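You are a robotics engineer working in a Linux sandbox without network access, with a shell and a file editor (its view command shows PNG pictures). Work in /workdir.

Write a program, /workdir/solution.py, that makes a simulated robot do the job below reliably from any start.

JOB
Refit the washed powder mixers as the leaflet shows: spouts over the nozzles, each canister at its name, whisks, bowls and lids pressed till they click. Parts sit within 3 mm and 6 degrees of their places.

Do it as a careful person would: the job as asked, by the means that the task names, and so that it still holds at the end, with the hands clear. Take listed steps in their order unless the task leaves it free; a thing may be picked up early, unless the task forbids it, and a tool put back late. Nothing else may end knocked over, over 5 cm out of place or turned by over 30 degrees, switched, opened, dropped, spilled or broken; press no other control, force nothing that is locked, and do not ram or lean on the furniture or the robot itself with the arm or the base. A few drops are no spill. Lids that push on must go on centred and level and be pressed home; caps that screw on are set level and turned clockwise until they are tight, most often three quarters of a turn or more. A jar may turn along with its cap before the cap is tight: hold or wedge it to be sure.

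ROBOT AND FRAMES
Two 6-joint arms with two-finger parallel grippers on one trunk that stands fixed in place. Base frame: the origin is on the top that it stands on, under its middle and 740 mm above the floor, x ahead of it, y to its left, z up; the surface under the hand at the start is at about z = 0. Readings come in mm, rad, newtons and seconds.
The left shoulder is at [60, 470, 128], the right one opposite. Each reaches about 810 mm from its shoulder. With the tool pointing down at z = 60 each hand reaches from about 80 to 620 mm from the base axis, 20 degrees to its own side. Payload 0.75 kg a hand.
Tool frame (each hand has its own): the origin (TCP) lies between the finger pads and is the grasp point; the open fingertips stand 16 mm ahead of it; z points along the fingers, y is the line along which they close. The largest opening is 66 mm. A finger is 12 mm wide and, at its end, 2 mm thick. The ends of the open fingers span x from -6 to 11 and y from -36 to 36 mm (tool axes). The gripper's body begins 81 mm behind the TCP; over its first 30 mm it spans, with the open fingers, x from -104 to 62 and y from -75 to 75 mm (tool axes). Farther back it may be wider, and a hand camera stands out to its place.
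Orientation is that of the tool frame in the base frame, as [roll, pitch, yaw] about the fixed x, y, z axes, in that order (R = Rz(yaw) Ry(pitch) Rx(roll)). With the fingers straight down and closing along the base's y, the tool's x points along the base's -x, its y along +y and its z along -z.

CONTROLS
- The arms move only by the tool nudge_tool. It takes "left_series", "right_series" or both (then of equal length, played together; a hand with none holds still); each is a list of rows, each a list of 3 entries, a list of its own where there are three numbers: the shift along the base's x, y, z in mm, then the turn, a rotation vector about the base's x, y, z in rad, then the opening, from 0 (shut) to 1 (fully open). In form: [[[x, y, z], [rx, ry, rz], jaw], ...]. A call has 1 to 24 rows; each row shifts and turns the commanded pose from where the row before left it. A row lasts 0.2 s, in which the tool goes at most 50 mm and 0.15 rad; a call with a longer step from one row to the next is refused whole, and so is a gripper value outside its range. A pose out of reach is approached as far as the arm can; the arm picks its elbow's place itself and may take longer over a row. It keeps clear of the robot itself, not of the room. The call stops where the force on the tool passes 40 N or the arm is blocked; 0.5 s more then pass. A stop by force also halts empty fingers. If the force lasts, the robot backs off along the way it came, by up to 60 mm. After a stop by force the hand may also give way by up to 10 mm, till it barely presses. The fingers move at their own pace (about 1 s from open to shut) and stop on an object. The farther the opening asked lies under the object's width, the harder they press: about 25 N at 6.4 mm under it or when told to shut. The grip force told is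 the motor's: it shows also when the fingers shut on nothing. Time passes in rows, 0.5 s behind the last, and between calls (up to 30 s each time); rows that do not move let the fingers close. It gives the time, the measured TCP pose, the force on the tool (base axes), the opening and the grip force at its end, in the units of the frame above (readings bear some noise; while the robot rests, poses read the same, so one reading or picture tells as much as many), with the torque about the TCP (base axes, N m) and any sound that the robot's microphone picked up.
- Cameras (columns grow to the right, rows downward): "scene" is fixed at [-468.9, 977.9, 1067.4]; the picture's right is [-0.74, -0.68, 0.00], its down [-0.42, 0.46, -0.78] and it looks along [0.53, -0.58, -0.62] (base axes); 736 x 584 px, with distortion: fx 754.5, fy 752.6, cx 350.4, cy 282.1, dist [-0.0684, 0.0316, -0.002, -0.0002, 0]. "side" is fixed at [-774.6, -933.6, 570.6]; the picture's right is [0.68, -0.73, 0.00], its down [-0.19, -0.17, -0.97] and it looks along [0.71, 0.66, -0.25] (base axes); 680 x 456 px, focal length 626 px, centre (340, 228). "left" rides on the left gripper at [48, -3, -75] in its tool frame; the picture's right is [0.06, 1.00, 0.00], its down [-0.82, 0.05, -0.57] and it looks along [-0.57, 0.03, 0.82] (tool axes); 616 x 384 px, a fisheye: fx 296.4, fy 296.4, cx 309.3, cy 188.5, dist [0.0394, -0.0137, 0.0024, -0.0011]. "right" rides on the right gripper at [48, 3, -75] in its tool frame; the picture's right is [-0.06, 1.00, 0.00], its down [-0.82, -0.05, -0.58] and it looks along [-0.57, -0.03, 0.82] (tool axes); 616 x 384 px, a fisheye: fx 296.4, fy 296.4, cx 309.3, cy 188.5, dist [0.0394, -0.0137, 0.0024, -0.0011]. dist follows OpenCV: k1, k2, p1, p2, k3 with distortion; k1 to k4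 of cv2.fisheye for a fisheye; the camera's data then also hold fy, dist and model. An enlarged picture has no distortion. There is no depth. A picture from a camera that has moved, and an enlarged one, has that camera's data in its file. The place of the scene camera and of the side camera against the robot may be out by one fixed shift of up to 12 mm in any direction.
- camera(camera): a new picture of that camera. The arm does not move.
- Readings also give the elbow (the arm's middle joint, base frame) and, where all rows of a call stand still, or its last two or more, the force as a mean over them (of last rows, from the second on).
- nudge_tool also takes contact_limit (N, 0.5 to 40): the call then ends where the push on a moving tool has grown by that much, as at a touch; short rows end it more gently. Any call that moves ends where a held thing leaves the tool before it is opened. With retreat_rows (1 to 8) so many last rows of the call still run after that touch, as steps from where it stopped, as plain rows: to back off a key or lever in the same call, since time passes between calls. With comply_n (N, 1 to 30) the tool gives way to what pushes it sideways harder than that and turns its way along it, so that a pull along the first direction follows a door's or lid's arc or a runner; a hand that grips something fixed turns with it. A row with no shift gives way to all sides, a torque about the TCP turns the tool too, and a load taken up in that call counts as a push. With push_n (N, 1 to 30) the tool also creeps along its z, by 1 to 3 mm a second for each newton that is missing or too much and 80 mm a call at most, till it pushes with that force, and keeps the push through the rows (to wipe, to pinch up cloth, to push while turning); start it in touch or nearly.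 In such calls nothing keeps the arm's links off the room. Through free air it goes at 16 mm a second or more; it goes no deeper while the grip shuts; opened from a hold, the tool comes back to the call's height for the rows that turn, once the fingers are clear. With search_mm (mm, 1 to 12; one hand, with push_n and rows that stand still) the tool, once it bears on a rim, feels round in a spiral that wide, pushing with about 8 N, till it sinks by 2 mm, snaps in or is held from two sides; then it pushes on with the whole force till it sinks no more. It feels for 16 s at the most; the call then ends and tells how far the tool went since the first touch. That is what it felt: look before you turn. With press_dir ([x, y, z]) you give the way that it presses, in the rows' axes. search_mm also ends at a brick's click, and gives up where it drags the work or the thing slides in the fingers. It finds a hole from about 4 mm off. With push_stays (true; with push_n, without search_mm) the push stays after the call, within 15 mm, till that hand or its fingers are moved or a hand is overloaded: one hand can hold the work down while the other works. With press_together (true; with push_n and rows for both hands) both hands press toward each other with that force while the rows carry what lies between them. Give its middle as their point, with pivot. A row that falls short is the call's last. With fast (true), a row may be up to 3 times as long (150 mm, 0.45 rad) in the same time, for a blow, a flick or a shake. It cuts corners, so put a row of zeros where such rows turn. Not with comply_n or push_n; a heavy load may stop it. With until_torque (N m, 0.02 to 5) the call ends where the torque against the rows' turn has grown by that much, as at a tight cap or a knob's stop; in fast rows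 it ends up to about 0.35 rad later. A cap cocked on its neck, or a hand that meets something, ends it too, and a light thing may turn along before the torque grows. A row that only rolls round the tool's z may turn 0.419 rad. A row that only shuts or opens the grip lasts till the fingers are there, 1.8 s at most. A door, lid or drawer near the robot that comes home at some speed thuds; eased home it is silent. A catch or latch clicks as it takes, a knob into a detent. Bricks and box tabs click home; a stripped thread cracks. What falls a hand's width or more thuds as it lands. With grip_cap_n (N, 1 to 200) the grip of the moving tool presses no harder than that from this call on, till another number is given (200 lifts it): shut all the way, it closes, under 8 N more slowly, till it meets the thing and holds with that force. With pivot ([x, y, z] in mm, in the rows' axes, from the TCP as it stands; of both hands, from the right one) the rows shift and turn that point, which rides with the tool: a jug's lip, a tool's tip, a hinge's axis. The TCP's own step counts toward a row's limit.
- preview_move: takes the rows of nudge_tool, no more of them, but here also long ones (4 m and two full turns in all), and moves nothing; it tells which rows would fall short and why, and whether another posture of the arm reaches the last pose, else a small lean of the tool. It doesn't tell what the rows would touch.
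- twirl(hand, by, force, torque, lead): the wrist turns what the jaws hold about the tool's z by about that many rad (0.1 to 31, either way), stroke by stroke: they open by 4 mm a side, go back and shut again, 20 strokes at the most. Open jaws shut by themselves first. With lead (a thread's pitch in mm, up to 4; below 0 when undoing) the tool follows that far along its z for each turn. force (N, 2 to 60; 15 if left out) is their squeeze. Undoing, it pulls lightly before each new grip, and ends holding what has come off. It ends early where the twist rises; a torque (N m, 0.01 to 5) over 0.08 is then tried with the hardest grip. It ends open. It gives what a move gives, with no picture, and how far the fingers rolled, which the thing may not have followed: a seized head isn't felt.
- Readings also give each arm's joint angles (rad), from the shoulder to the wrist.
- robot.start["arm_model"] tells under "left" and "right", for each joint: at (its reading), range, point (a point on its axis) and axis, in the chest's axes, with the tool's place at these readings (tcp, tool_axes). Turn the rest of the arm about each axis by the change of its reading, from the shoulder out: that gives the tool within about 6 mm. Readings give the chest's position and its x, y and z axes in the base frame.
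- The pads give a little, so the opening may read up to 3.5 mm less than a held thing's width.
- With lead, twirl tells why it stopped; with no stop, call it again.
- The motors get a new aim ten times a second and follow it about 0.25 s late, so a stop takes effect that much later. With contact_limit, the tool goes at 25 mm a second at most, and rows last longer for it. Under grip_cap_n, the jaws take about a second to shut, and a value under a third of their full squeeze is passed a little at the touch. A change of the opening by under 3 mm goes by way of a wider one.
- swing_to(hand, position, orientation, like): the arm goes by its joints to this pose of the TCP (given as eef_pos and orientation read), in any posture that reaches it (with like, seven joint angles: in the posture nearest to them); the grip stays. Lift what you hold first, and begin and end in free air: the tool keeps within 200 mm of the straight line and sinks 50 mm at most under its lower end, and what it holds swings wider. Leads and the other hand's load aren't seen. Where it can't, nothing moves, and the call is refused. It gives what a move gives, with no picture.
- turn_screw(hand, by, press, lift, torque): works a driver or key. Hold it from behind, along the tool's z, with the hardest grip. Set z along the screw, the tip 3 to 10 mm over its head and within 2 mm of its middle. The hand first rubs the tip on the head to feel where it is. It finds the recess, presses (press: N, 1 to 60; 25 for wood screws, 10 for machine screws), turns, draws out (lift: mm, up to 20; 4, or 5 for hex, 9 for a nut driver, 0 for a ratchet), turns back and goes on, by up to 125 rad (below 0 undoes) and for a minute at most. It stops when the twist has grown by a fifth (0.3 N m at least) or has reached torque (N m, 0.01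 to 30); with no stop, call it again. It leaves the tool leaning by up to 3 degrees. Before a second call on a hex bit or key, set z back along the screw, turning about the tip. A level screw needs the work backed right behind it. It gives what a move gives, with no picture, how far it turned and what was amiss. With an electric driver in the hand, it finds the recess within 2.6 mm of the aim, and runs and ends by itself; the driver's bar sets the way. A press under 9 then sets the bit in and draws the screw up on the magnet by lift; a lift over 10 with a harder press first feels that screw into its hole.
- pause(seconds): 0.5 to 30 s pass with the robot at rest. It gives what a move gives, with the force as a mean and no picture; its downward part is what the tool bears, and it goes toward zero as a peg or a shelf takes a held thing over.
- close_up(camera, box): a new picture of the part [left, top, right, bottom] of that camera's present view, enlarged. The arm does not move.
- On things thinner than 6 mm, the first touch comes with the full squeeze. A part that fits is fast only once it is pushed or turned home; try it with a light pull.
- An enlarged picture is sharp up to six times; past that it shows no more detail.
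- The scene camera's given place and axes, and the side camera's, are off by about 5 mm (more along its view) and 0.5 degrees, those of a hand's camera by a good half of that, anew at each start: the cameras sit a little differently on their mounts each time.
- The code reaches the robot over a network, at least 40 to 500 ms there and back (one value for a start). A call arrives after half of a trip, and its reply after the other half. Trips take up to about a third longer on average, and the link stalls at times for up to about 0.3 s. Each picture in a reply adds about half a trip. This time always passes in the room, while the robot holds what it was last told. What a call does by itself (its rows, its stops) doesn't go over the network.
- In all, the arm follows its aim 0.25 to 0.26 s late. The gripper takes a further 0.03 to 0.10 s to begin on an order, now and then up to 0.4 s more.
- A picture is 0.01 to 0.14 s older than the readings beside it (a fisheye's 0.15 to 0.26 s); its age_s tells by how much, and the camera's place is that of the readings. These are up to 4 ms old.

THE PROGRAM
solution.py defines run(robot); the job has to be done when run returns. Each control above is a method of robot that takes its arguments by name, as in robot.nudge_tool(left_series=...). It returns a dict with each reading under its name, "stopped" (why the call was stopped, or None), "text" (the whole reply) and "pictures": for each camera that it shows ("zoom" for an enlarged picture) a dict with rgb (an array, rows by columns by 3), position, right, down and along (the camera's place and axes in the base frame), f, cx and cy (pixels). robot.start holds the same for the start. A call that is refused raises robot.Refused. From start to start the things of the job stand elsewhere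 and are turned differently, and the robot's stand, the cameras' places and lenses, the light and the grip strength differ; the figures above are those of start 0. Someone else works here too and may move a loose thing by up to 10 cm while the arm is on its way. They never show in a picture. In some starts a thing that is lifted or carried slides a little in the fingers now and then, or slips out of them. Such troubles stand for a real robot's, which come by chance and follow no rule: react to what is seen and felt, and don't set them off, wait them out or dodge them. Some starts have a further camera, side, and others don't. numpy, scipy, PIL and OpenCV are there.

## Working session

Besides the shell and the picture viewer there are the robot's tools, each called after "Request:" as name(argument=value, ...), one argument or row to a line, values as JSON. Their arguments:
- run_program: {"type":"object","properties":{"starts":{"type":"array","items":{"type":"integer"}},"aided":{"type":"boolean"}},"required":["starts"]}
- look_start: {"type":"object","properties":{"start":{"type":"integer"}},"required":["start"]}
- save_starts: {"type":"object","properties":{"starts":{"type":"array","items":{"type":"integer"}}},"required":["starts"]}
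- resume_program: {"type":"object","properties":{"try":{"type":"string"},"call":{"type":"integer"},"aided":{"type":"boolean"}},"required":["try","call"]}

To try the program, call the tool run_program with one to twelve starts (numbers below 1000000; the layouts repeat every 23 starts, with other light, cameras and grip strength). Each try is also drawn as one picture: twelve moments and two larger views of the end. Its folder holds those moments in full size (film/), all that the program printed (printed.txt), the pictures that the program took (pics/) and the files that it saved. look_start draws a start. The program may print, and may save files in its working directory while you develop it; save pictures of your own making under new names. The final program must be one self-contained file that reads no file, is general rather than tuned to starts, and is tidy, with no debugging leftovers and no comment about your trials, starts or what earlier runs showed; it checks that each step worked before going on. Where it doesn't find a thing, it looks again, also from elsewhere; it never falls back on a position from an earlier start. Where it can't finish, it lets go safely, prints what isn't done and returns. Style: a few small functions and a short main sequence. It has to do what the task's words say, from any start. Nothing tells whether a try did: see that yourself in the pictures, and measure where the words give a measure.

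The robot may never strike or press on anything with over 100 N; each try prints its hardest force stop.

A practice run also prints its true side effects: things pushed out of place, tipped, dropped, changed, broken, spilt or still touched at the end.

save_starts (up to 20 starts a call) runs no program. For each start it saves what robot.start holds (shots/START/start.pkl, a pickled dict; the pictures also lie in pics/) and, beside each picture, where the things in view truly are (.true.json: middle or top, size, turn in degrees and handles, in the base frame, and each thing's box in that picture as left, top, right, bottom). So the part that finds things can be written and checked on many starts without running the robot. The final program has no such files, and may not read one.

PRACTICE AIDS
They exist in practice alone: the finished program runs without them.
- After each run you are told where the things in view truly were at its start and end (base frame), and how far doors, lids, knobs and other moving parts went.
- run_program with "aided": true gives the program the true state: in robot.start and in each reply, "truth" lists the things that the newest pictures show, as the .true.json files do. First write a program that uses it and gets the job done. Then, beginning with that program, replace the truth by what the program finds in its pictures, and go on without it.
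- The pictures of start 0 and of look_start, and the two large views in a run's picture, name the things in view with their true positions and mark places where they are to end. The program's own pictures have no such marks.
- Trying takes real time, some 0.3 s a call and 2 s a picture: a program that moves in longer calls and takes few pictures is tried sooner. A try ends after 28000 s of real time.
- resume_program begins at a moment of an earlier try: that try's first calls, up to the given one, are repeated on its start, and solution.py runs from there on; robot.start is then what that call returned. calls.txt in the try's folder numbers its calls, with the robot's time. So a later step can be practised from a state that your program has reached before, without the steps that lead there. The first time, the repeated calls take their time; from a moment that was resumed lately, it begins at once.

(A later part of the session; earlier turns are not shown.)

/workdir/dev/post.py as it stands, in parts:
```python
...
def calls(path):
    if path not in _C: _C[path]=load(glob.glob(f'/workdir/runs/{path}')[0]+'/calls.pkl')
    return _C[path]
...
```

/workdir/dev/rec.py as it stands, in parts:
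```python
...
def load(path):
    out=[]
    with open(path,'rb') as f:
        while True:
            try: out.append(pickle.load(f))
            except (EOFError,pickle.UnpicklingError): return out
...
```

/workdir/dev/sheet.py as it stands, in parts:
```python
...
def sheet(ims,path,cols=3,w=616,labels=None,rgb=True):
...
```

View /workdir/pics/a.png

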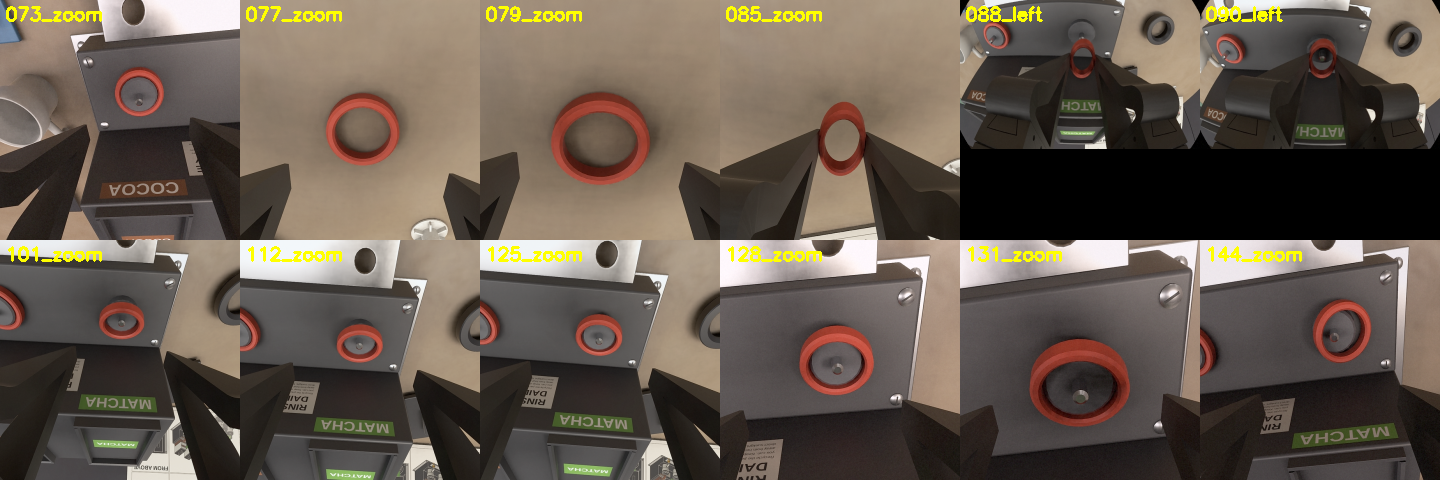

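Request:
run_program(
  starts=[187,188,189,190,192,193,194,195,196,197,198,199],
)

```text
start 187: the program ran to its end; ended at 1208 s after 474 calls; force stops 0; side effects: none; picture: runs/041_start187/film.png
truly, at the start (base frame, mm): bowl seal middle [100.0, -110.0, 5.0], turned 89.0 degrees; drink nozzle middle [100.0, -109.0, 14.0], turned -14.0 degrees; steam trap middle [548.0, 5.0, 10.0], turned 177.0 degrees; matcha canister middle [325.0, -449.0, 50.0], turned 116.0 degrees; bowl seal middle [245.0, 328.0, 5.0], turned -108.0 degrees; drink nozzle middle [84.0, -221.0, 17.0], turned -133.0 degrees; steam trap middle [201.0, 130.0, 10.0], turned 133.0 degrees; cocoa canister middle [419.0, 393.0, 50.0], turned -117.0 degrees; whisk wheel middle [234.0, -64.0, 13.0], turned 120.0 degrees; mixer bowl middle [364.0, -189.0, 31.0], turned 105.0 degrees; canister lid middle [554.0, -229.0, 14.0], turned -11.0 degrees; whisk wheel middle [265.0, 420.0, 13.0], turned -54.0 degrees; mixer bowl middle [371.0, -320.0, 31.0], turned -76.0 degrees; canister lid middle [444.0, 225.0, 14.0], turned 159.0 degrees; nozzle stand middle [255.0, -215.0, 11.0], turned -90.0 degrees; mixer leaflet middle [647.0, 287.0, 133.0], turned -91.0 degrees
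truly, at the end (base frame, mm): bowl seal middle [315.0, -55.0, 60.0], turned 9.0 degrees; drink nozzle middle [263.0, 55.0, 31.0], turned -28.0 degrees; steam trap middle [316.0, -56.0, 119.0], turned -179.0 degrees; matcha canister middle [391.0, 56.0, 190.0], turned -90.0 degrees; bowl seal middle [315.0, 55.0, 60.0], turned -93.0 degrees; drink nozzle middle [263.0, -55.0, 31.0], turned -37.0 degrees; steam trap middle [315.0, 56.0, 119.0], turned -176.0 degrees; cocoa canister middle [391.0, -55.0, 190.0], turned -90.0 degrees; whisk wheel middle [315.0, -55.0, 78.0], turned 93.0 degrees; mixer bowl middle [301.0, 55.0, 86.0], turned -90.0 degrees; canister lid middle [418.0, -55.0, 247.0], turned -90.0 degrees; whisk wheel middle [315.0, 55.0, 78.0], turned 129.0 degrees; mixer bowl middle [301.0, -55.0, 86.0], turned -91.0 degrees; canister lid middle [417.0, 56.0, 247.0], turned -90.0 degrees; nozzle stand middle [255.0, -215.0, 11.0], turned -90.0 degrees; mixer leaflet middle [647.0, 287.0, 133.0], turned -91.0 degrees

start 188: the program ran to its end; ended at 1089 s after 464 calls; force stops 0; side effects: none; picture: runs/041_start188/film.png
truly, at the start (base frame, mm): bowl seal middle [229.0, 270.0, 5.0], turned 104.0 degrees; drink nozzle middle [243.0, -238.0, 17.0], turned 56.0 degrees; steam trap middle [20.0, 135.0, 10.0], turned 95.0 degrees; matcha canister middle [461.0, -353.0, 50.0], turned -142.0 degrees; bowl seal middle [359.0, 192.0, 5.0], turned -161.0 degrees; drink nozzle middle [117.0, -135.0, 25.0], turned 119.0 degrees; steam trap middle [347.0, 271.0, 10.0], turned -99.0 degrees; cocoa canister middle [215.0, 475.0, 50.0], turned 178.0 degrees; whisk wheel middle [155.0, 49.0, 13.0], turned 48.0 degrees; mixer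 bowl middle [298.0, -91.0, 31.0], turned -103.0 degrees; canister lid middle [557.0, -113.0, 14.0], turned -48.0 degrees; whisk wheel middle [400.0, 389.0, 13.0], turned 142.0 degrees; mixer bowl middle [359.0, -206.0, 31.0], turned -104.0 degrees; canister lid middle [462.0, 240.0, 14.0], turned 175.0 degrees; nozzle stand middle [101.0, -97.0, 11.0], turned -87.0 degrees
truly, at the end (base frame, mm): bowl seal middle [265.0, 105.0, 60.0], turned 160.0 degrees; drink nozzle middle [213.0, -6.0, 31.0], turned -180.0 degrees; steam trap middle [265.0, -4.0, 119.0], turned 6.0 degrees; matcha canister middle [341.0, 105.0, 190.0], turned -90.0 degrees; bowl seal middle [265.0, -4.0, 60.0], turned -31.0 degrees; drink nozzle middle [213.0, 106.0, 31.0], turned -162.0 degrees; steam trap middle [265.0, 105.0, 119.0], turned -80.0 degrees; cocoa canister middle [340.0, -6.0, 190.0], turned -90.0 degrees; whisk wheel middle [266.0, -5.0, 79.0], turned 90.0 degrees; mixer bowl middle [251.0, 105.0, 86.0], turned -90.0 degrees; canister lid middle [366.0, -6.0, 247.0], turned -90.0 degrees; whisk wheel middle [265.0, 105.0, 78.0], turned 153.0 degrees; mixer bowl middle [251.0, -5.0, 86.0], turned -90.0 degrees; canister lid middle [367.0, 105.0, 247.0], turned -90.0 degrees; mixer leaflet middle [626.0, 393.0, 133.0], turned -89.0 degrees
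Trying again: the hand was stopped: stopped in row 9 (left hand): the held thing left the tool; the commanded pose is now the measured one
Trying again: the whisk is not where it was

start 189: the program ran to its end; ended at 1153 s after 476 calls; force stops 0; side effects: none; picture: runs/041_start189/film.png
truly, at the start (base frame, mm): bowl seal middle [318.0, 231.0, 5.0], turned 41.0 degrees; drink nozzle middle [198.0, -115.0, 17.0], turned -137.0 degrees; steam trap middle [408.0, 214.0, 10.0], turned -113.0 degrees; matcha canister middle [362.0, -488.0, 50.0], turned -164.0 degrees; bowl seal middle [495.0, 343.0, 5.0], turned -144.0 degrees; drink nozzle middle [66.0, -88.0, 17.0], turned -29.0 degrees; steam trap middle [579.0, -44.0, 10.0], turned 169.0 degrees; cocoa canister middle [448.0, 465.0, 50.0], turned 113.0 degrees; whisk wheel middle [192.0, 68.0, 13.0], turned 3.0 degrees; mixer bowl middle [369.0, -192.0, 31.0], turned -76.0 degrees; canister lid middle [583.0, -155.0, 14.0], turned -170.0 degrees; whisk wheel middle [186.0, 135.0, 13.0], turned 142.0 degrees; mixer bowl middle [357.0, -303.0, 31.0], turned -72.0 degrees; canister lid middle [510.0, 145.0, 14.0], turned -160.0 degrees; nozzle stand middle [255.0, -215.0, 11.0], turned -90.0 degrees
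truly, at the end (base frame, mm): bowl seal middle [315.0, -55.0, 60.0], turned -109.0 degrees; drink nozzle middle [264.0, -54.0, 31.0], turned -21.0 degrees; steam trap middle [315.0, 55.0, 119.0], turned -86.0 degrees; matcha canister middle [391.0, 55.0, 190.0], turned -90.0 degrees; bowl seal middle [315.0, 55.0, 60.0], turned -126.0 degrees; drink nozzle middle [263.0, 55.0, 31.0], turned -114.0 degrees; steam trap middle [315.0, -56.0, 119.0], turned 168.0 degrees; cocoa canister middle [391.0, -56.0, 190.0], turned -90.0 degrees; whisk wheel middle [316.0, -55.0, 79.0], turned -79.0 degrees; mixer bowl middle [301.0, 55.0, 86.0], turned -89.0 degrees; canister lid middle [418.0, -56.0, 247.0], turned 91.0 degrees; whisk wheel middle [316.0, 55.0, 79.0], turned -145.0 degrees; mixer bowl middle [301.0, -55.0, 86.0], turned -90.0 degrees; canister lid middle [417.0, 55.0, 247.0], turned -90.0 degrees; nozzle stand middle [255.0, -215.0, 11.0], turned -90.0 degrees

start 190: the program ran to its end; ended at 1174 s after 433 calls; force stops 0; side effects: none; picture: runs/041_start190/film.png
truly, at the start (base frame, mm): bowl seal middle [217.0, 39.0, 5.0], turned 93.0 degrees; drink nozzle middle [120.0, -138.0, 17.0], turned -43.0 degrees; steam trap middle [548.0, 103.0, 10.0], turned -172.0 degrees; matcha canister middle [351.0, -394.0, 50.0], turned -96.0 degrees; bowl seal middle [284.0, 232.0, 5.0], turned -94.0 degrees; drink nozzle middle [107.0, -182.0, 17.0], turned -7.0 degrees; steam trap middle [507.0, 379.0, 10.0], turned 107.0 degrees; cocoa canister middle [237.0, 495.0, 50.0], turned 3.0 degrees; whisk wheel middle [359.0, 260.0, 13.0], turned 108.0 degrees; mixer bowl middle [355.0, -140.0, 31.0], turned 104.0 degrees; canister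 lid middle [552.0, -37.0, 14.0], turned -15.0 degrees; whisk wheel middle [188.0, 104.0, 13.0], turned -99.0 degrees; mixer bowl middle [327.0, -270.0, 31.0], turned -83.0 degrees; canister lid middle [373.0, 380.0, 14.0], turned -91.0 degrees; nozzle stand middle [255.0, -165.0, 11.0], turned -90.0 degrees
truly, at the end (base frame, mm): bowl seal middle [315.0, -5.0, 60.0], turned 101.0 degrees; drink nozzle middle [264.0, 105.0, 31.0], turned 45.0 degrees; steam trap middle [315.0, -5.0, 119.0], turned -178.0 degrees; matcha canister middle [390.0, 106.0, 190.0], turned -90.0 degrees; bowl seal middle [315.0, 105.0, 60.0], turned -57.0 degrees; drink nozzle middle [263.0, -6.0, 31.0], turned 102.0 degrees; steam trap middle [316.0, 105.0, 119.0], turned 109.0 degrees; cocoa canister middle [391.0, -4.0, 190.0], turned -90.0 degrees; whisk wheel middle [315.0, 105.0, 78.0], turned -87.0 degrees; mixer bowl middle [301.0, 105.0, 86.0], turned -90.0 degrees; canister lid middle [417.0, -4.0, 247.0], turned -90.0 degrees; whisk wheel middle [315.0, -5.0, 78.0], turned 177.0 degrees; mixer bowl middle [301.0, -5.0, 86.0], turned -90.0 degrees; canister lid middle [416.0, 106.0, 247.0], turned 90.0 degrees; mixer leaflet middle [680.0, 410.0, 133.0], turned -92.0 degrees
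Trying again: the whisk is not where it was

start 192: the program ran to its end; ended at 1107 s after 474 calls; force stops 0; side effects: none; picture: runs/041_start192/film.png
truly, at the start (base frame, mm): bowl seal middle [335.0, 375.0, 5.0], turned 35.0 degrees; drink nozzle middle [201.0, -85.0, 17.0], turned -171.0 degrees; steam trap middle [204.0, 80.0, 10.0], turned -175.0 degrees; matcha canister middle [394.0, -412.0, 50.0], turned 74.0 degrees; bowl seal middle [578.0, 67.0, 5.0], turned -177.0 degrees; drink nozzle middle [125.0, -209.0, 17.0], turned -148.0 degrees; steam trap middle [465.0, 383.0, 10.0], turned 3.0 degrees; cocoa canister middle [333.0, 456.0, 50.0], turned -92.0 degrees; whisk wheel middle [295.0, 165.0, 13.0], turned -164.0 degrees; mixer bowl middle [359.0, -174.0, 31.0], turned 179.0 degrees; canister lid middle [590.0, -43.0, 14.0], turned 34.0 degrees; whisk wheel middle [362.0, 228.0, 13.0], turned 137.0 degrees; mixer bowl middle [403.0, -301.0, 31.0], turned -96.0 degrees; canister lid middle [505.0, 239.0, 14.0], turned -1.0 degrees; nozzle stand middle [255.0, -215.0, 11.0], turned -90.0 degrees
truly, at the end (base frame, mm): bowl seal middle [315.0, 55.0, 60.0], turned -33.0 degrees; drink nozzle middle [263.0, 55.0, 31.0], turned -96.0 degrees; steam trap middle [315.0, -55.0, 119.0], turned -175.0 degrees; matcha canister middle [391.0, 55.0, 190.0], turned -90.0 degrees; bowl seal middle [315.0, -54.0, 60.0], turned 38.0 degrees; drink nozzle middle [264.0, -54.0, 31.0], turned -48.0 degrees; steam trap middle [316.0, 54.0, 119.0], turned -1.0 degrees; cocoa canister middle [391.0, -55.0, 190.0], turned -90.0 degrees; whisk wheel middle [315.0, -55.0, 78.0], turned -168.0 degrees; mixer bowl middle [301.0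, 55.0, 86.0], turned -90.0 degrees; canister lid middle [417.0, -55.0, 247.0], turned -90.0 degrees; whisk wheel middle [316.0, 55.0, 79.0], turned -169.0 degrees; mixer bowl middle [301.0, -55.0, 86.0], turned -88.0 degrees; canister lid middle [418.0, 55.0, 247.0], turned 90.0 degrees; nozzle stand middle [255.0, -215.0, 11.0], turned -90.0 degrees; mixer leaflet middle [661.0, 340.0, 133.0], turned -91.0 degrees

start 193: the program ran to its end; ended at 1049 s after 445 calls; force stops 0; side effects: none; picture: runs/041_start193/film.png
truly, at the start (base frame, mm): bowl seal middle [144.0, 3.0, 5.0], turned -54.0 degrees; drink nozzle middle [186.0, -130.0, 25.0], turned 134.0 degrees; steam trap middle [622.0, -28.0, 10.0], turned -144.0 degrees; matcha canister middle [276.0, -463.0, 50.0], turned 96.0 degrees; bowl seal middle [224.0, 75.0, 5.0], turned -152.0 degrees; drink nozzle middle [216.0, -312.0, 17.0], turned 43.0 degrees; steam trap middle [353.0, 200.0, 10.0], turned -35.0 degrees; cocoa canister middle [377.0, 387.0, 50.0], turned -108.0 degrees; whisk wheel middle [228.0, -54.0, 13.0], turned 77.0 degrees; mixer bowl middle [350.0, -190.0, 31.0], turned -84.0 degrees; canister lid middle [529.0, -262.0, 14.0], turned -100.0 degrees; whisk wheel middle [220.0, 322.0, 13.0], turned 122.0 degrees; mixer bowl middle [319.0, -287.0, 31.0], turned -78.0 degrees; canister lid middle [514.0, 217.0, 14.0], turned 8.0 degrees; mixer leaflet middle [679.0, 331.0, 133.0], turned -87.0 degrees; nozzle stand middle [165.0, -166.0, 11.0], turned -85.0 degrees
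truly, at the end (base frame, mm): bowl seal middle [315.0, -55.0, 60.0], turned -54.0 degrees; drink nozzle middle [262.0, 55.0, 31.0], turned 70.0 degrees; steam trap middle [315.0, -55.0, 119.0], turned 125.0 degrees; matcha canister middle [391.0, 55.0, 190.0], turned -90.0 degrees; bowl seal middle [315.0, 55.0, 60.0], turned -123.0 degrees; drink nozzle middle [263.0, -55.0, 31.0], turned -177.0 degrees; steam trap middle [316.0, 55.0, 119.0], turned -20.0 degrees; cocoa canister middle [390.0, -55.0, 190.0], turned -90.0 degrees; whisk wheel middle [315.0, -55.0, 78.0], turned 40.0 degrees; mixer bowl middle [301.0, 55.0, 86.0], turned -89.0 degrees; canister lid middle [416.0, -55.0, 247.0], turned -90.0 degrees; whisk wheel middle [316.0, 55.0, 79.0], turned -168.0 degrees; mixer bowl middle [301.0, -55.0, 86.0], turned -90.0 degrees; canister lid middle [417.0, 55.0, 247.0], turned 90.0 degrees
Trying again: the seal is not where it was

start 194: the program ran to its end; ended at 1267 s after 497 calls; force stops 0; side effects: none; picture: runs/041_start194/film.png
truly, at the start (base frame, mm): bowl seal middle [113.0, -6.0, 5.0], turned -138.0 degrees; drink nozzle middle [195.0, -176.0, 17.0], turned 46.0 degrees; steam trap middle [190.0, 374.0, 10.0], turned 71.0 degrees; matcha canister middle [309.0, -500.0, 50.0], turned 62.0 degrees; bowl seal middle [360.0, 157.0, 5.0], turned 90.0 degrees; drink nozzle middle [248.0, -246.0, 17.0], turned -139.0 degrees; steam trap middle [440.0, 248.0, 10.0], turned -87.0 degrees; cocoa canister middle [187.0, 245.0, 50.0], turned -58.0 degrees; whisk wheel middle [124.0, -132.0, 13.0], turned 52.0 degrees; mixer bowl middle [338.0, -239.0, 31.0], turned -90.0 degrees; canister lid middle [589.0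, -166.0, 14.0], turned -77.0 degrees; whisk wheel middle [488.0, 341.0, 13.0], turned -8.0 degrees; mixer bowl middle [337.0, -337.0, 31.0], turned -94.0 degrees; canister lid middle [466.0, 142.0, 14.0], turned -3.0 degrees; nozzle stand middle [205.0, -265.0, 11.0], turned -90.0 degrees; mixer leaflet middle [629.0, 295.0, 133.0], turned -90.0 degrees
truly, at the end (base frame, mm): bowl seal middle [265.0, -105.0, 60.0], turned 80.0 degrees; drink nozzle middle [214.0, 5.0, 31.0], turned 161.0 degrees; steam trap middle [265.0, 6.0, 119.0], turned 75.0 degrees; matcha canister middle [340.0, 6.0, 190.0], turned -90.0 degrees; bowl seal middle [265.0, 5.0, 60.0], turned 146.0 degrees; drink nozzle middle [214.0, -104.0, 31.0], turned 13.0 degrees; steam trap middle [266.0, -105.0, 119.0], turned 133.0 degrees; cocoa canister middle [340.0, -104.0, 190.0], turned -90.0 degrees; whisk wheel middle [266.0, -105.0, 79.0], turned -31.0 degrees; mixer bowl middle [251.0, 5.0, 86.0], turned -90.0 degrees; canister lid middle [366.0, -104.0, 247.0], turned -90.0 degrees; whisk wheel middle [265.0, 5.0, 78.0], turned 9.0 degrees; mixer bowl middle [251.0, -105.0, 86.0], turned -90.0 degrees; canister lid middle [366.0, 6.0, 247.0], turned -89.0 degrees; nozzle stand middle [205.0, -265.0, 11.0], turned -90.0 degrees; mixer leaflet middle [629.0, 295.0, 133.0], turned -90.0 degrees
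Trying again: the matcha canister is not where it was

start 195: the program ran to its end; ended at 4018 s after 1205 calls; force stops 6, the hardest at 51 N; side effects: none; picture: runs/041_start195/film.png
truly, at the start (base frame, mm): bowl seal middle [194.0, 10.0, 5.0], turned -2.0 degrees; drink nozzle middle [142.0, -196.0, 17.0], turned -90.0 degrees; steam trap middle [330.0, 203.0, 10.0], turned 112.0 degrees; matcha canister middle [294.0, -445.0, 50.0], turned -145.0 degrees; bowl seal middle [179.0, 84.0, 5.0], turned 106.0 degrees; drink nozzle middle [267.0, -265.0, 25.0], turned -17.0 degrees; steam trap middle [503.0, 372.0, 10.0], turned 177.0 degrees; cocoa canister middle [306.0, 426.0, 50.0], turned -23.0 degrees; whisk wheel middle [169.0, -85.0, 13.0], turned 9.0 degrees; mixer bowl middle [375.0, -157.0, 31.0], turned -157.0 degrees; canister lid middle [609.0, -144.0, 14.0], turned 89.0 degrees; whisk wheel middle [419.0, 322.0, 13.0], turned -137.0 degrees; mixer bowl middle [388.0, -296.0, 31.0], turned -115.0 degrees; canister lid middle [501.0, 214.0, 14.0], turned -6.0 degrees; nozzle stand middle [264.0, -216.0, 11.0], turned -83.0 degrees
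truly, at the end (base frame, mm): bowl seal middle [315.0, -55.0, 60.0], turned -54.0 degrees; drink nozzle middle [262.0, 55.0, 31.0], turned -166.0 degrees; steam trap middle [316.0, -54.0, 119.0], turned 157.0 degrees; matcha canister middle [390.0, 56.0, 190.0], turned -90.0 degrees; bowl seal middle [315.0, 55.0, 60.0], turned -168.0 degrees; drink nozzle middle [264.0, -55.0, 31.0], turned 123.0 degrees; steam trap middle [316.0, 55.0, 119.0], turned 175.0 degrees; cocoa canister middle [178.0, -155.0, 50.0], turned 66.0 degrees; whisk wheel middle [315.0, -55.0, 79.0], turned -58.0 degrees; mixer bowl middle [301.0, 55.0, 86.0], turned -90.0 degrees; canister lid middle [154.0, -144.0, 107.0], turned -115.0 degrees; whisk wheel middle [315.0, 55.0, 78.0], turned 80.0 degrees; mixer bowl middle [301.0, -55.0, 86.0], turned -91.0 degrees; canister lid middle [416.0, 56.0, 247.0], turned 90.0 degrees; nozzle stand middle [282.0, -235.0, 11.0], turned -56.0 degrees
Trying again: the whisk is not where it was
Trying again: the bowl did not come up
Trying again: the hand was stopped on its way: stopped in row 10 (right hand): the held thing left the tool; the commanded pose is now the measured one
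Trying again: the place is out of the hand's reach
Trying again: the hand was stopped on its way: stopped in row 6 (right hand): the force on the tool passed its limit at 40 N (the readings are from after the stop); the commanded pose is now the measured one
Trying again: the hand was stopped on its way: stopped in row 7 (right hand): the force on the tool passed its limit at 49 N (the readings are from after the stop); the commanded pose is now the measured one
Trying again: the hand was stopped: stopped in row 13 (right hand): the held thing left the tool; the commanded pose is now the measured one
Trying again: the lid is not where it was
Trying again: a lid cannot be found
Trying again: the lid does not go home
Trying again: the hand was stopped on its way: stopped in row 24 (right hand): the force on the tool passed its limit at 51 N (the readings are from after the stop); the commanded pose is now the measured one
Trying again: the hand was stopped on its way: stopped in row 17 (right hand): the force on the tool passed its limit at 46 N (the readings are from after the stop); the commanded pose is now the measured one
Trying again: the hand was stopped on its way: stopped in row 15 (right hand): the force on the tool passed its limit at 40 N (the readings are from after the stop); the commanded pose is now the measured one
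Trying again: the hand was stopped on its way: stopped in row 9 (right hand): the force on the tool passed its limit at 51 N (the readings are from after the stop); the commanded pose is now the measured one
Trying again: the lid is not where it was
Trying again: the lid is not where it was
Trying again: a lid cannot be found
Trying again: the lid is not where it was
Giving up: the lid could not be fitted
Not done: 1 lid still to be fitted

start 196: the program ran to its end; ended at 1075 s after 437 calls; force stops 0; side effects: none; picture: runs/041_start196/film.png
truly, at the start (base frame, mm): bowl seal middle [229.0, 73.0, 5.0], turned -113.0 degrees; drink nozzle middle [203.0, -83.0, 17.0], turned -169.0 degrees; steam trap middle [199.0, -13.0, 10.0], turned 31.0 degrees; matcha canister middle [282.0, -362.0, 50.0], turned 125.0 degrees; bowl seal middle [118.0, 234.0, 5.0], turned 49.0 degrees; drink nozzle middle [125.0, -163.0, 17.0], turned 165.0 degrees; steam trap middle [212.0, 436.0, 10.0], turned -172.0 degrees; cocoa canister middle [362.0, 497.0, 50.0], turned 113.0 degrees; whisk wheel middle [158.0, 142.0, 13.0], turned 147.0 degrees; mixer bowl middle [408.0, -131.0, 31.0], turned -54.0 degrees; canister lid middle [544.0, -232.0, 14.0], turned -161.0 degrees; whisk wheel middle [440.0, 217.0, 13.0], turned 157.0 degrees; mixer bowl middle [365.0, -233.0, 31.0], turned -84.0 degrees; canister lid middle [519.0, 293.0, 14.0], turned 6.0 degrees; nozzle stand middle [255.0, -165.0, 11.0], turned -90.0 degrees
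truly, at the end (base frame, mm): bowl seal middle [315.0, -5.0, 60.0], turned -123.0 degrees; drink nozzle middle [263.0, 105.0, 31.0], turned -88.0 degrees; steam trap middle [315.0, -5.0, 119.0], turned 16.0 degrees; matcha canister middle [390.0, 105.0, 190.0], turned -90.0 degrees; bowl seal middle [315.0, 105.0, 60.0], turned 123.0 degrees; drink nozzle middle [263.0, -5.0, 31.0], turned -100.0 degrees; steam trap middle [316.0, 105.0, 119.0], turned -164.0 degrees; cocoa canister middle [390.0, -5.0, 190.0], turned -90.0 degrees; whisk wheel middle [316.0, -5.0, 79.0], turned -146.0 degrees; mixer bowl middle [301.0, 105.0, 86.0], turned -90.0 degrees; canister lid middle [416.0, -5.0, 247.0], turned 91.0 degrees; whisk wheel middle [315.0, 105.0, 78.0], turned -50.0 degrees; mixer bowl middle [301.0, -5.0, 86.0], turned -90.0 degrees; canister lid middle [416.0, 105.0, 247.0], turned 90.0 degrees; mixer leaflet middle [683.0, 412.0, 133.0], turned -90.0 degrees

start 197: the program ran to its end; ended at 1101 s after 462 calls; force stops 0; side effects: none; picture: runs/041_start197/film.png
truly, at the start (base frame, mm): bowl seal middle [118.0, -143.0, 5.0], turned 119.0 degrees; drink nozzle middle [244.0, -173.0, 25.0], turned 85.0 degrees; steam trap middle [202.0, 495.0, 10.0], turned 145.0 degrees; matcha canister middle [452.0, -311.0, 50.0], turned 0.0 degrees; bowl seal middle [121.0, 111.0, 5.0], turned 3.0 degrees; drink nozzle middle [219.0, -92.0, 17.0], turned 162.0 degrees; steam trap middle [262.0, 258.0, 10.0], turned -96.0 degrees; cocoa canister middle [297.0, 373.0, 50.0], turned 82.0 degrees; whisk wheel middle [185.0, 119.0, 13.0], turned 115.0 degrees; mixer bowl middle [342.0, -113.0, 31.0], turned 65.0 degrees; canister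 lid middle [542.0, -50.0, 14.0], turned 92.0 degrees; whisk wheel middle [45.0, 334.0, 13.0], turned 108.0 degrees; mixer bowl middle [347.0, -214.0, 31.0], turned -100.0 degrees; canister lid middle [446.0, 309.0, 14.0], turned 13.0 degrees; nozzle stand middle [238.0, -178.0, 11.0], turned -87.0 degrees
truly, at the end (base frame, mm): bowl seal middle [265.0, -4.0, 60.0], turned 31.0 degrees; drink nozzle middle [213.0, -6.0, 31.0], turned -140.0 degrees; steam trap middle [265.0, 106.0, 119.0], turned 130.0 degrees; matcha canister middle [340.0, 105.0, 190.0], turned -90.0 degrees; bowl seal middle [265.0, 105.0, 60.0], turned -22.0 degrees; drink nozzle middle [213.0, 105.0, 31.0], turned -120.0 degrees; steam trap middle [265.0, -5.0, 119.0], turned -74.0 degrees; cocoa canister middle [340.0, -6.0, 190.0], turned -90.0 degrees; whisk wheel middle [265.0, -5.0, 78.0], turned 154.0 degrees; mixer bowl middle [251.0, 106.0, 86.0], turned -92.0 degrees; canister lid middle [366.0, -6.0, 247.0], turned 90.0 degrees; whisk wheel middle [265.0, 105.0, 79.0], turned -130.0 degrees; mixer bowl middle [251.0, -5.0, 86.0], turned -90.0 degrees; canister lid middle [366.0, 105.0, 247.0], turned 91.0 degrees; mixer leaflet middle [627.0, 320.0, 133.0], turned -93.0 degrees; nozzle stand middle [237.0, -178.0, 11.0], turned -87.0 degrees
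Trying again: the hand was stopped: stopped in row 7 (right hand): the held thing left the tool; the commanded pose is now the measured one
Trying again: the seal is not where it was

start 198: the program ran to its end; ended at 973 s after 427 calls; force stops 0; side effects: none; picture: runs/041_start198/film.png
truly, at the start (base frame, mm): bowl seal middle [277.0, 226.0, 5.0], turned -173.0 degrees; drink nozzle middle [162.0, -64.0, 17.0], turned 9.0 degrees; steam trap middle [469.0, 388.0, 10.0], turned -93.0 degrees; matcha canister middle [194.0, -380.0, 50.0], turned -19.0 degrees; bowl seal middle [216.0, 254.0, 5.0], turned -176.0 degrees; drink nozzle middle [183.0, -257.0, 17.0], turned 13.0 degrees; steam trap middle [351.0, 383.0, 10.0], turned -108.0 degrees; cocoa canister middle [253.0, 416.0, 50.0], turned 175.0 degrees; whisk wheel middle [470.0, 15.0, 13.0], turned 124.0 degrees; mixer bowl middle [330.0, -115.0, 31.0], turned 103.0 degrees; canister lid middle [496.0, -123.0, 14.0], turned 0.0 degrees; whisk wheel middle [38.0, 203.0, 13.0], turned -145.0 degrees; mixer bowl middle [344.0, -251.0, 31.0], turned -83.0 degrees; canister lid middle [431.0, 227.0, 14.0], turned 98.0 degrees; nozzle stand middle [205.0, -165.0, 11.0], turned -90.0 degrees
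truly, at the end (base frame, mm): bowl seal middle [265.0, -5.0, 60.0], turned -145.0 degrees; drink nozzle middle [213.0, 105.0, 31.0], turned -88.0 degrees; steam trap middle [265.0, 105.0, 119.0], turned -82.0 degrees; matcha canister middle [340.0, 105.0, 190.0], turned -90.0 degrees; bowl seal middle [265.0, 105.0, 60.0], turned -99.0 degrees; drink nozzle middle [214.0, -5.0, 31.0], turned 126.0 degrees; steam trap middle [265.0, -6.0, 119.0], turned -179.0 degrees; cocoa canister middle [341.0, -6.0, 190.0], turned -90.0 degrees; whisk wheel middle [265.0, -5.0, 78.0], turned 117.0 degrees; mixer bowl middle [251.0, 105.0, 86.0], turned -90.0 degrees; canister lid middle [368.0, -6.0, 247.0], turned -90.0 degrees; whisk wheel middle [266.0, 105.0, 79.0], turned -44.0 degrees; mixer bowl middle [251.0, -5.0, 86.0], turned -90.0 degrees; canister lid middle [367.0, 105.0, 247.0], turned -90.0 degrees; mixer leaflet middle [631.0, 371.0, 133.0], turned -89.0 degrees
Trying again: the steam trap is not where it was

start 199: the program ran to its end; ended at 1265 s after 463 calls; force stops 0; side effects: none; picture: runs/041_start199/film.png
truly, at the start (base frame, mm): bowl seal middle [371.0, 264.0, 5.0], turned 102.0 degrees; drink nozzle middle [181.0, -125.0, 17.0], turned 14.0 degrees; steam trap middle [516.0, -78.0, 10.0], turned 7.0 degrees; matcha canister middle [315.0, -469.0, 50.0], turned -112.0 degrees; bowl seal middle [134.0, 97.0, 5.0], turned 16.0 degrees; drink nozzle middle [152.0, -270.0, 17.0], turned -85.0 degrees; steam trap middle [265.0, 141.0, 10.0], turned 177.0 degrees; cocoa canister middle [198.0, 357.0, 50.0], turned 159.0 degrees; whisk wheel middle [470.0, 281.0, 13.0], turned -13.0 degrees; mixer bowl middle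 [298.0, -224.0, 31.0], turned 113.0 degrees; canister lid middle [473.0, -273.0, 14.0], turned 88.0 degrees; whisk wheel middle [457.0, 335.0, 13.0], turned 29.0 degrees; mixer bowl middle [303.0, -352.0, 31.0], turned -66.0 degrees; canister lid middle [423.0, 127.0, 14.0], turned 112.0 degrees; nozzle stand middle [205.0, -265.0, 11.0], turned -90.0 degrees; mixer leaflet middle [611.0, 245.0, 133.0], turned -91.0 degrees
truly, at the end (base frame, mm): bowl seal middle [265.0, 5.0, 60.0], turned 133.0 degrees; drink nozzle middle [213.0, 5.0, 31.0], turned 169.0 degrees; steam trap middle [264.0, -106.0, 119.0], turned 91.0 degrees; matcha canister middle [341.0, 5.0, 190.0], turned -90.0 degrees; bowl seal middle [265.0, -105.0, 60.0], turned -44.0 degrees; drink nozzle middle [214.0, -105.0, 31.0], turned 37.0 degrees; steam trap middle [265.0, 5.0, 119.0], turned -173.0 degrees; cocoa canister middle [341.0, -104.0, 190.0], turned -90.0 degrees; whisk wheel middle [265.0, -105.0, 78.0], turned -113.0 degrees; mixer bowl middle [251.0, 5.0, 86.0], turned -90.0 degrees; canister lid middle [368.0, -104.0, 247.0], turned 90.0 degrees; whisk wheel middle [265.0, 5.0, 79.0], turned 44.0 degrees; mixer bowl middle [251.0, -105.0, 86.0], turned -90.0 degrees; canister lid middle [368.0, 5.0, 247.0], turned 90.0 degrees; nozzle stand middle [205.0, -265.0, 11.0], turned -90.0 degrees
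Trying again: the cocoa canister is not where it was
```

```bash
cd /workdir; ls runs/041_start195/pics/*.png | wc -l; ls runs/041_start195/film; python3 - <<'EOF'
import glob,os,json
run='/workdir/runs/041_start195'
pics=[f for f in sorted(glob.glob(run+'/pics/*.png'),key=lambda f:int(os.path.basename(f).split('_')[0])) if not os.path.basename(f).startswith('000')]
k=0;out=[]
for l in open(run+'/calls.txt'):
    n,t,_,name=l.split()[:4]
    if name in('camera','close_up'):
        if k<len(pics) and 360<int(n)<640:
            j=json.load(open(pics[k][:-4]+'.json')); out.append('%s/%s:%.0fs(%d,%d,%d)'%(os.path.basename(pics[k])[:-4].replace('_','')[:4],n,float(t),*j['position']))
        k+=1
print(' '.join(out))
EOF
```

```text
392
00_0s.png
01_54s.png
02_177s.png
03_284s.png
04_627s.png
05_959s.png
06_1316s.png
07_1637s.png
08_2304s.png
09_2841s.png
10_3745s.png
11_4018s.png
406l/361:850s(55,-101,144) 410l/365:858s(53,-101,145) 413l/367:863s(318,42,308) 417l/371:871s(323,48,280) 420l/374:876s(324,49,266) 424l/378:883s(304,47,321) 426z/380:888s(293,398,231) 428z/382:891s(294,399,183) 432z/386:899s(292,399,197) 434z/388:905s(117,101,194) 444z/397:928s(142,107,225) 446z/399:932s(149,112,191) 451z/404:942s(151,112,196) 453z/406:948s(400,-55,355) 455z/408:953s(404,-60,325) 464r/416:970s(404,-61,309) 468z/420:978s(386,-61,363) 472z/424:992s(501,276,168) 474z/426:996s(504,249,139) 478z/430:1003s(505,251,144) 483z/434:1018s(398,46,385) 489l/440:1032s(390,47,361) 496l/447:1048s(392,52,348) 502z/453:1061s(367,52,403) 507z/457:1075s(610,-188,175) 509z/459:1079s(614,-164,145) 515z/465:1091s(613,-165,148) 520r/470:1100s(353,-142,294) 522r/472:1106s(601,-292,303) 525r/475:1117s(530,-148,330) 529z/478:1127s(500,-165,267) 532z/481:1136s(568,-243,268) 534z/483:1139s(569,-172,268) 537z/486:1179s(566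,-196,186) 539z/488:1182s(567,-184,146) 545z/493:1192s(564,-183,151) 547r/495:1198s(426,-58,393) 553r/501:1212s(420,-63,373) 557r/505:1221s(419,-65,364) 559r/507:1235s(417,-76,360) 563r/511:1245s(416,-75,378) 567r/514:1252s(420,-62,377) 572r/519:1263s(421,-65,366) 574r/521:1282s(420,-74,361) 580r/527:1296s(419,-77,361) 586r/533:1310s(419,-44,372) 595r/541:1327s(419,-43,363) 597r/543:1346s(416,-42,361) 601r/547:1356s(420,-44,380) 618z/563:1396s(451,-301,163) 625r/570:1413s(252,-326,297) 627r/572:1419s(504,-476,300) 629r/574:1422s(470,-256,323) 631z/576:1427s(280,-342,242) 633z/578:1432s(479,-463,227) 636z/581:1441s(492,-234,233) 639r/583:1475s(357,-138,293) 641r/585:1479s(600,-295,302) 644r/588:1490s(531,-149,327) 647z/591:1498s(274,-347,250) 649z/593:1503s(476,-478,228) 652z/596:1512s(488,-246,233) 655l/599:1551s(197,237,358) 658l/601:1554s(330,147,335) 660l/603:1558s(177,-13,341) 662l/605:1561s(148,77,372) 664l/607:1564s(175,296,376) 667l/610:1571s(406,397,411) 670l/613:1579s(425,173,405) 673r/616:1586s(195,-246,361) 675r/618:1589s(332,-152,338) 677r/620:1594s(184,5,349) 679r/622:1597s(152,-78,372) 681r/624:1601s(172,-298,379) 683r/626:1604s(404,-400,418) 686r/629:1613s(427,-188,401) 688z/631:1618s(378,-90,501) 692z/635:1631s(394,-114,507) 697z/639:1643s(373,-92,501)
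```

View /workdir/runs/041_start195/film.png

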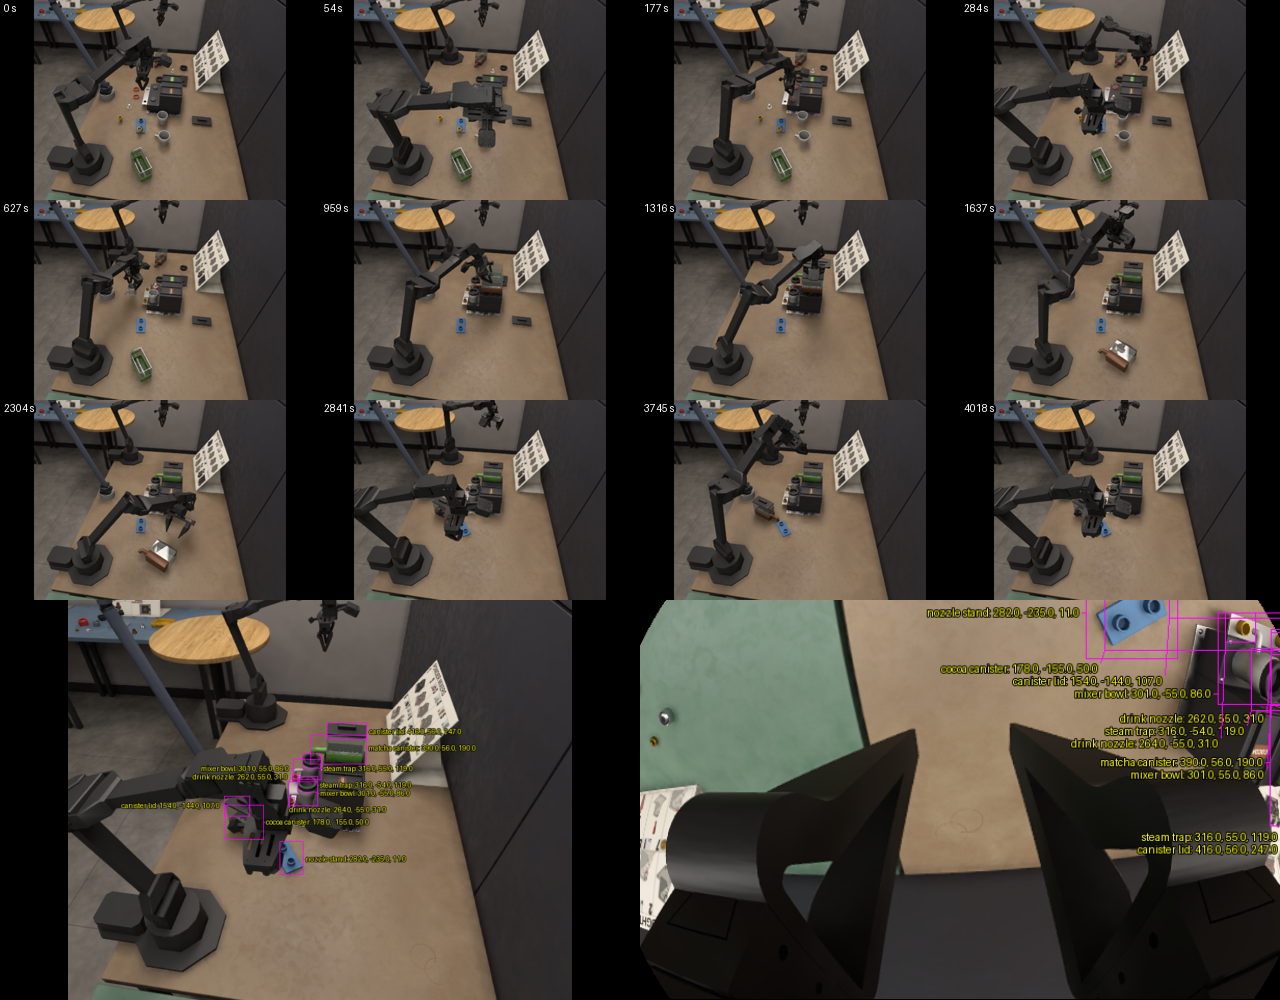

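```bash
cd /workdir; rm -f pics/a.png; python3 - <<'EOF'
import sys; sys.path.insert(0,'dev')
from tools import *
import glob,os,cv2
names=['539_zoom','545_zoom','547_right','553_right','557_right','559_right','563_right','567_right','572_right','574_right','580_right','586_right','595_right','597_right','601_right','618_zoom']
fs=[f'runs/041_start195/pics/{n}.png' for n in names]
ims=[]
for f in fs:
    im=(255*(cv2.imread(f)[...,::-1]/255.)**.6).astype(np.uint8)
    if 'right' in f: im=im[:330,143:473]
    ims.append(np.ascontiguousarray(im))
sheet(ims,'pics/a.png',cols=4,w=340,labels=names)
EOF
sed -n '494,564p' runs/041_start195/calls.txt | awk '{printf "%s:%s%s ", $1, $2, ($4=="nudge_tool"?"":"P")}'
```

```text
494:1198.2 495:1198.2P 496:1203.1 497:1205.5 498:1207.6 499:1210.0 500:1212.2 501:1212.2P 502:1216.3 503:1219.1 504:1221.0 505:1221.1P 506:1235.3 507:1235.4P 508:1240.0 509:1242.8 510:1245.3 511:1245.4P 512:1250.2 513:1252.4 514:1252.5P 515:1256.8 516:1258.8 517:1261.3 518:1263.3 519:1263.3P 520:1282.3 521:1282.4P 522:1286.0 523:1287.7 524:1290.3 525:1292.8 526:1295.6 527:1295.7P 528:1301.0 529:1303.5 530:1305.7 531:1308.1 532:1310.4 533:1310.5P 534:1314.5 535:1316.5 536:1318.5 537:1320.6 538:1322.6 539:1325.4 540:1327.3 541:1327.4P 542:1346.0 543:1346.1P 544:1350.3 545:1352.8 546:1355.4 547:1355.5P 548:1358.1 549:1361.3 550:1362.2 551:1369.2 552:1370.8 553:1371.8 554:1374.7 555:1375.7 556:1379.0 557:1379.9 558:1382.9 559:1385.5 560:1386.4 561:1393.3 562:1395.9 563:1395.9P 564:1399.6 
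```

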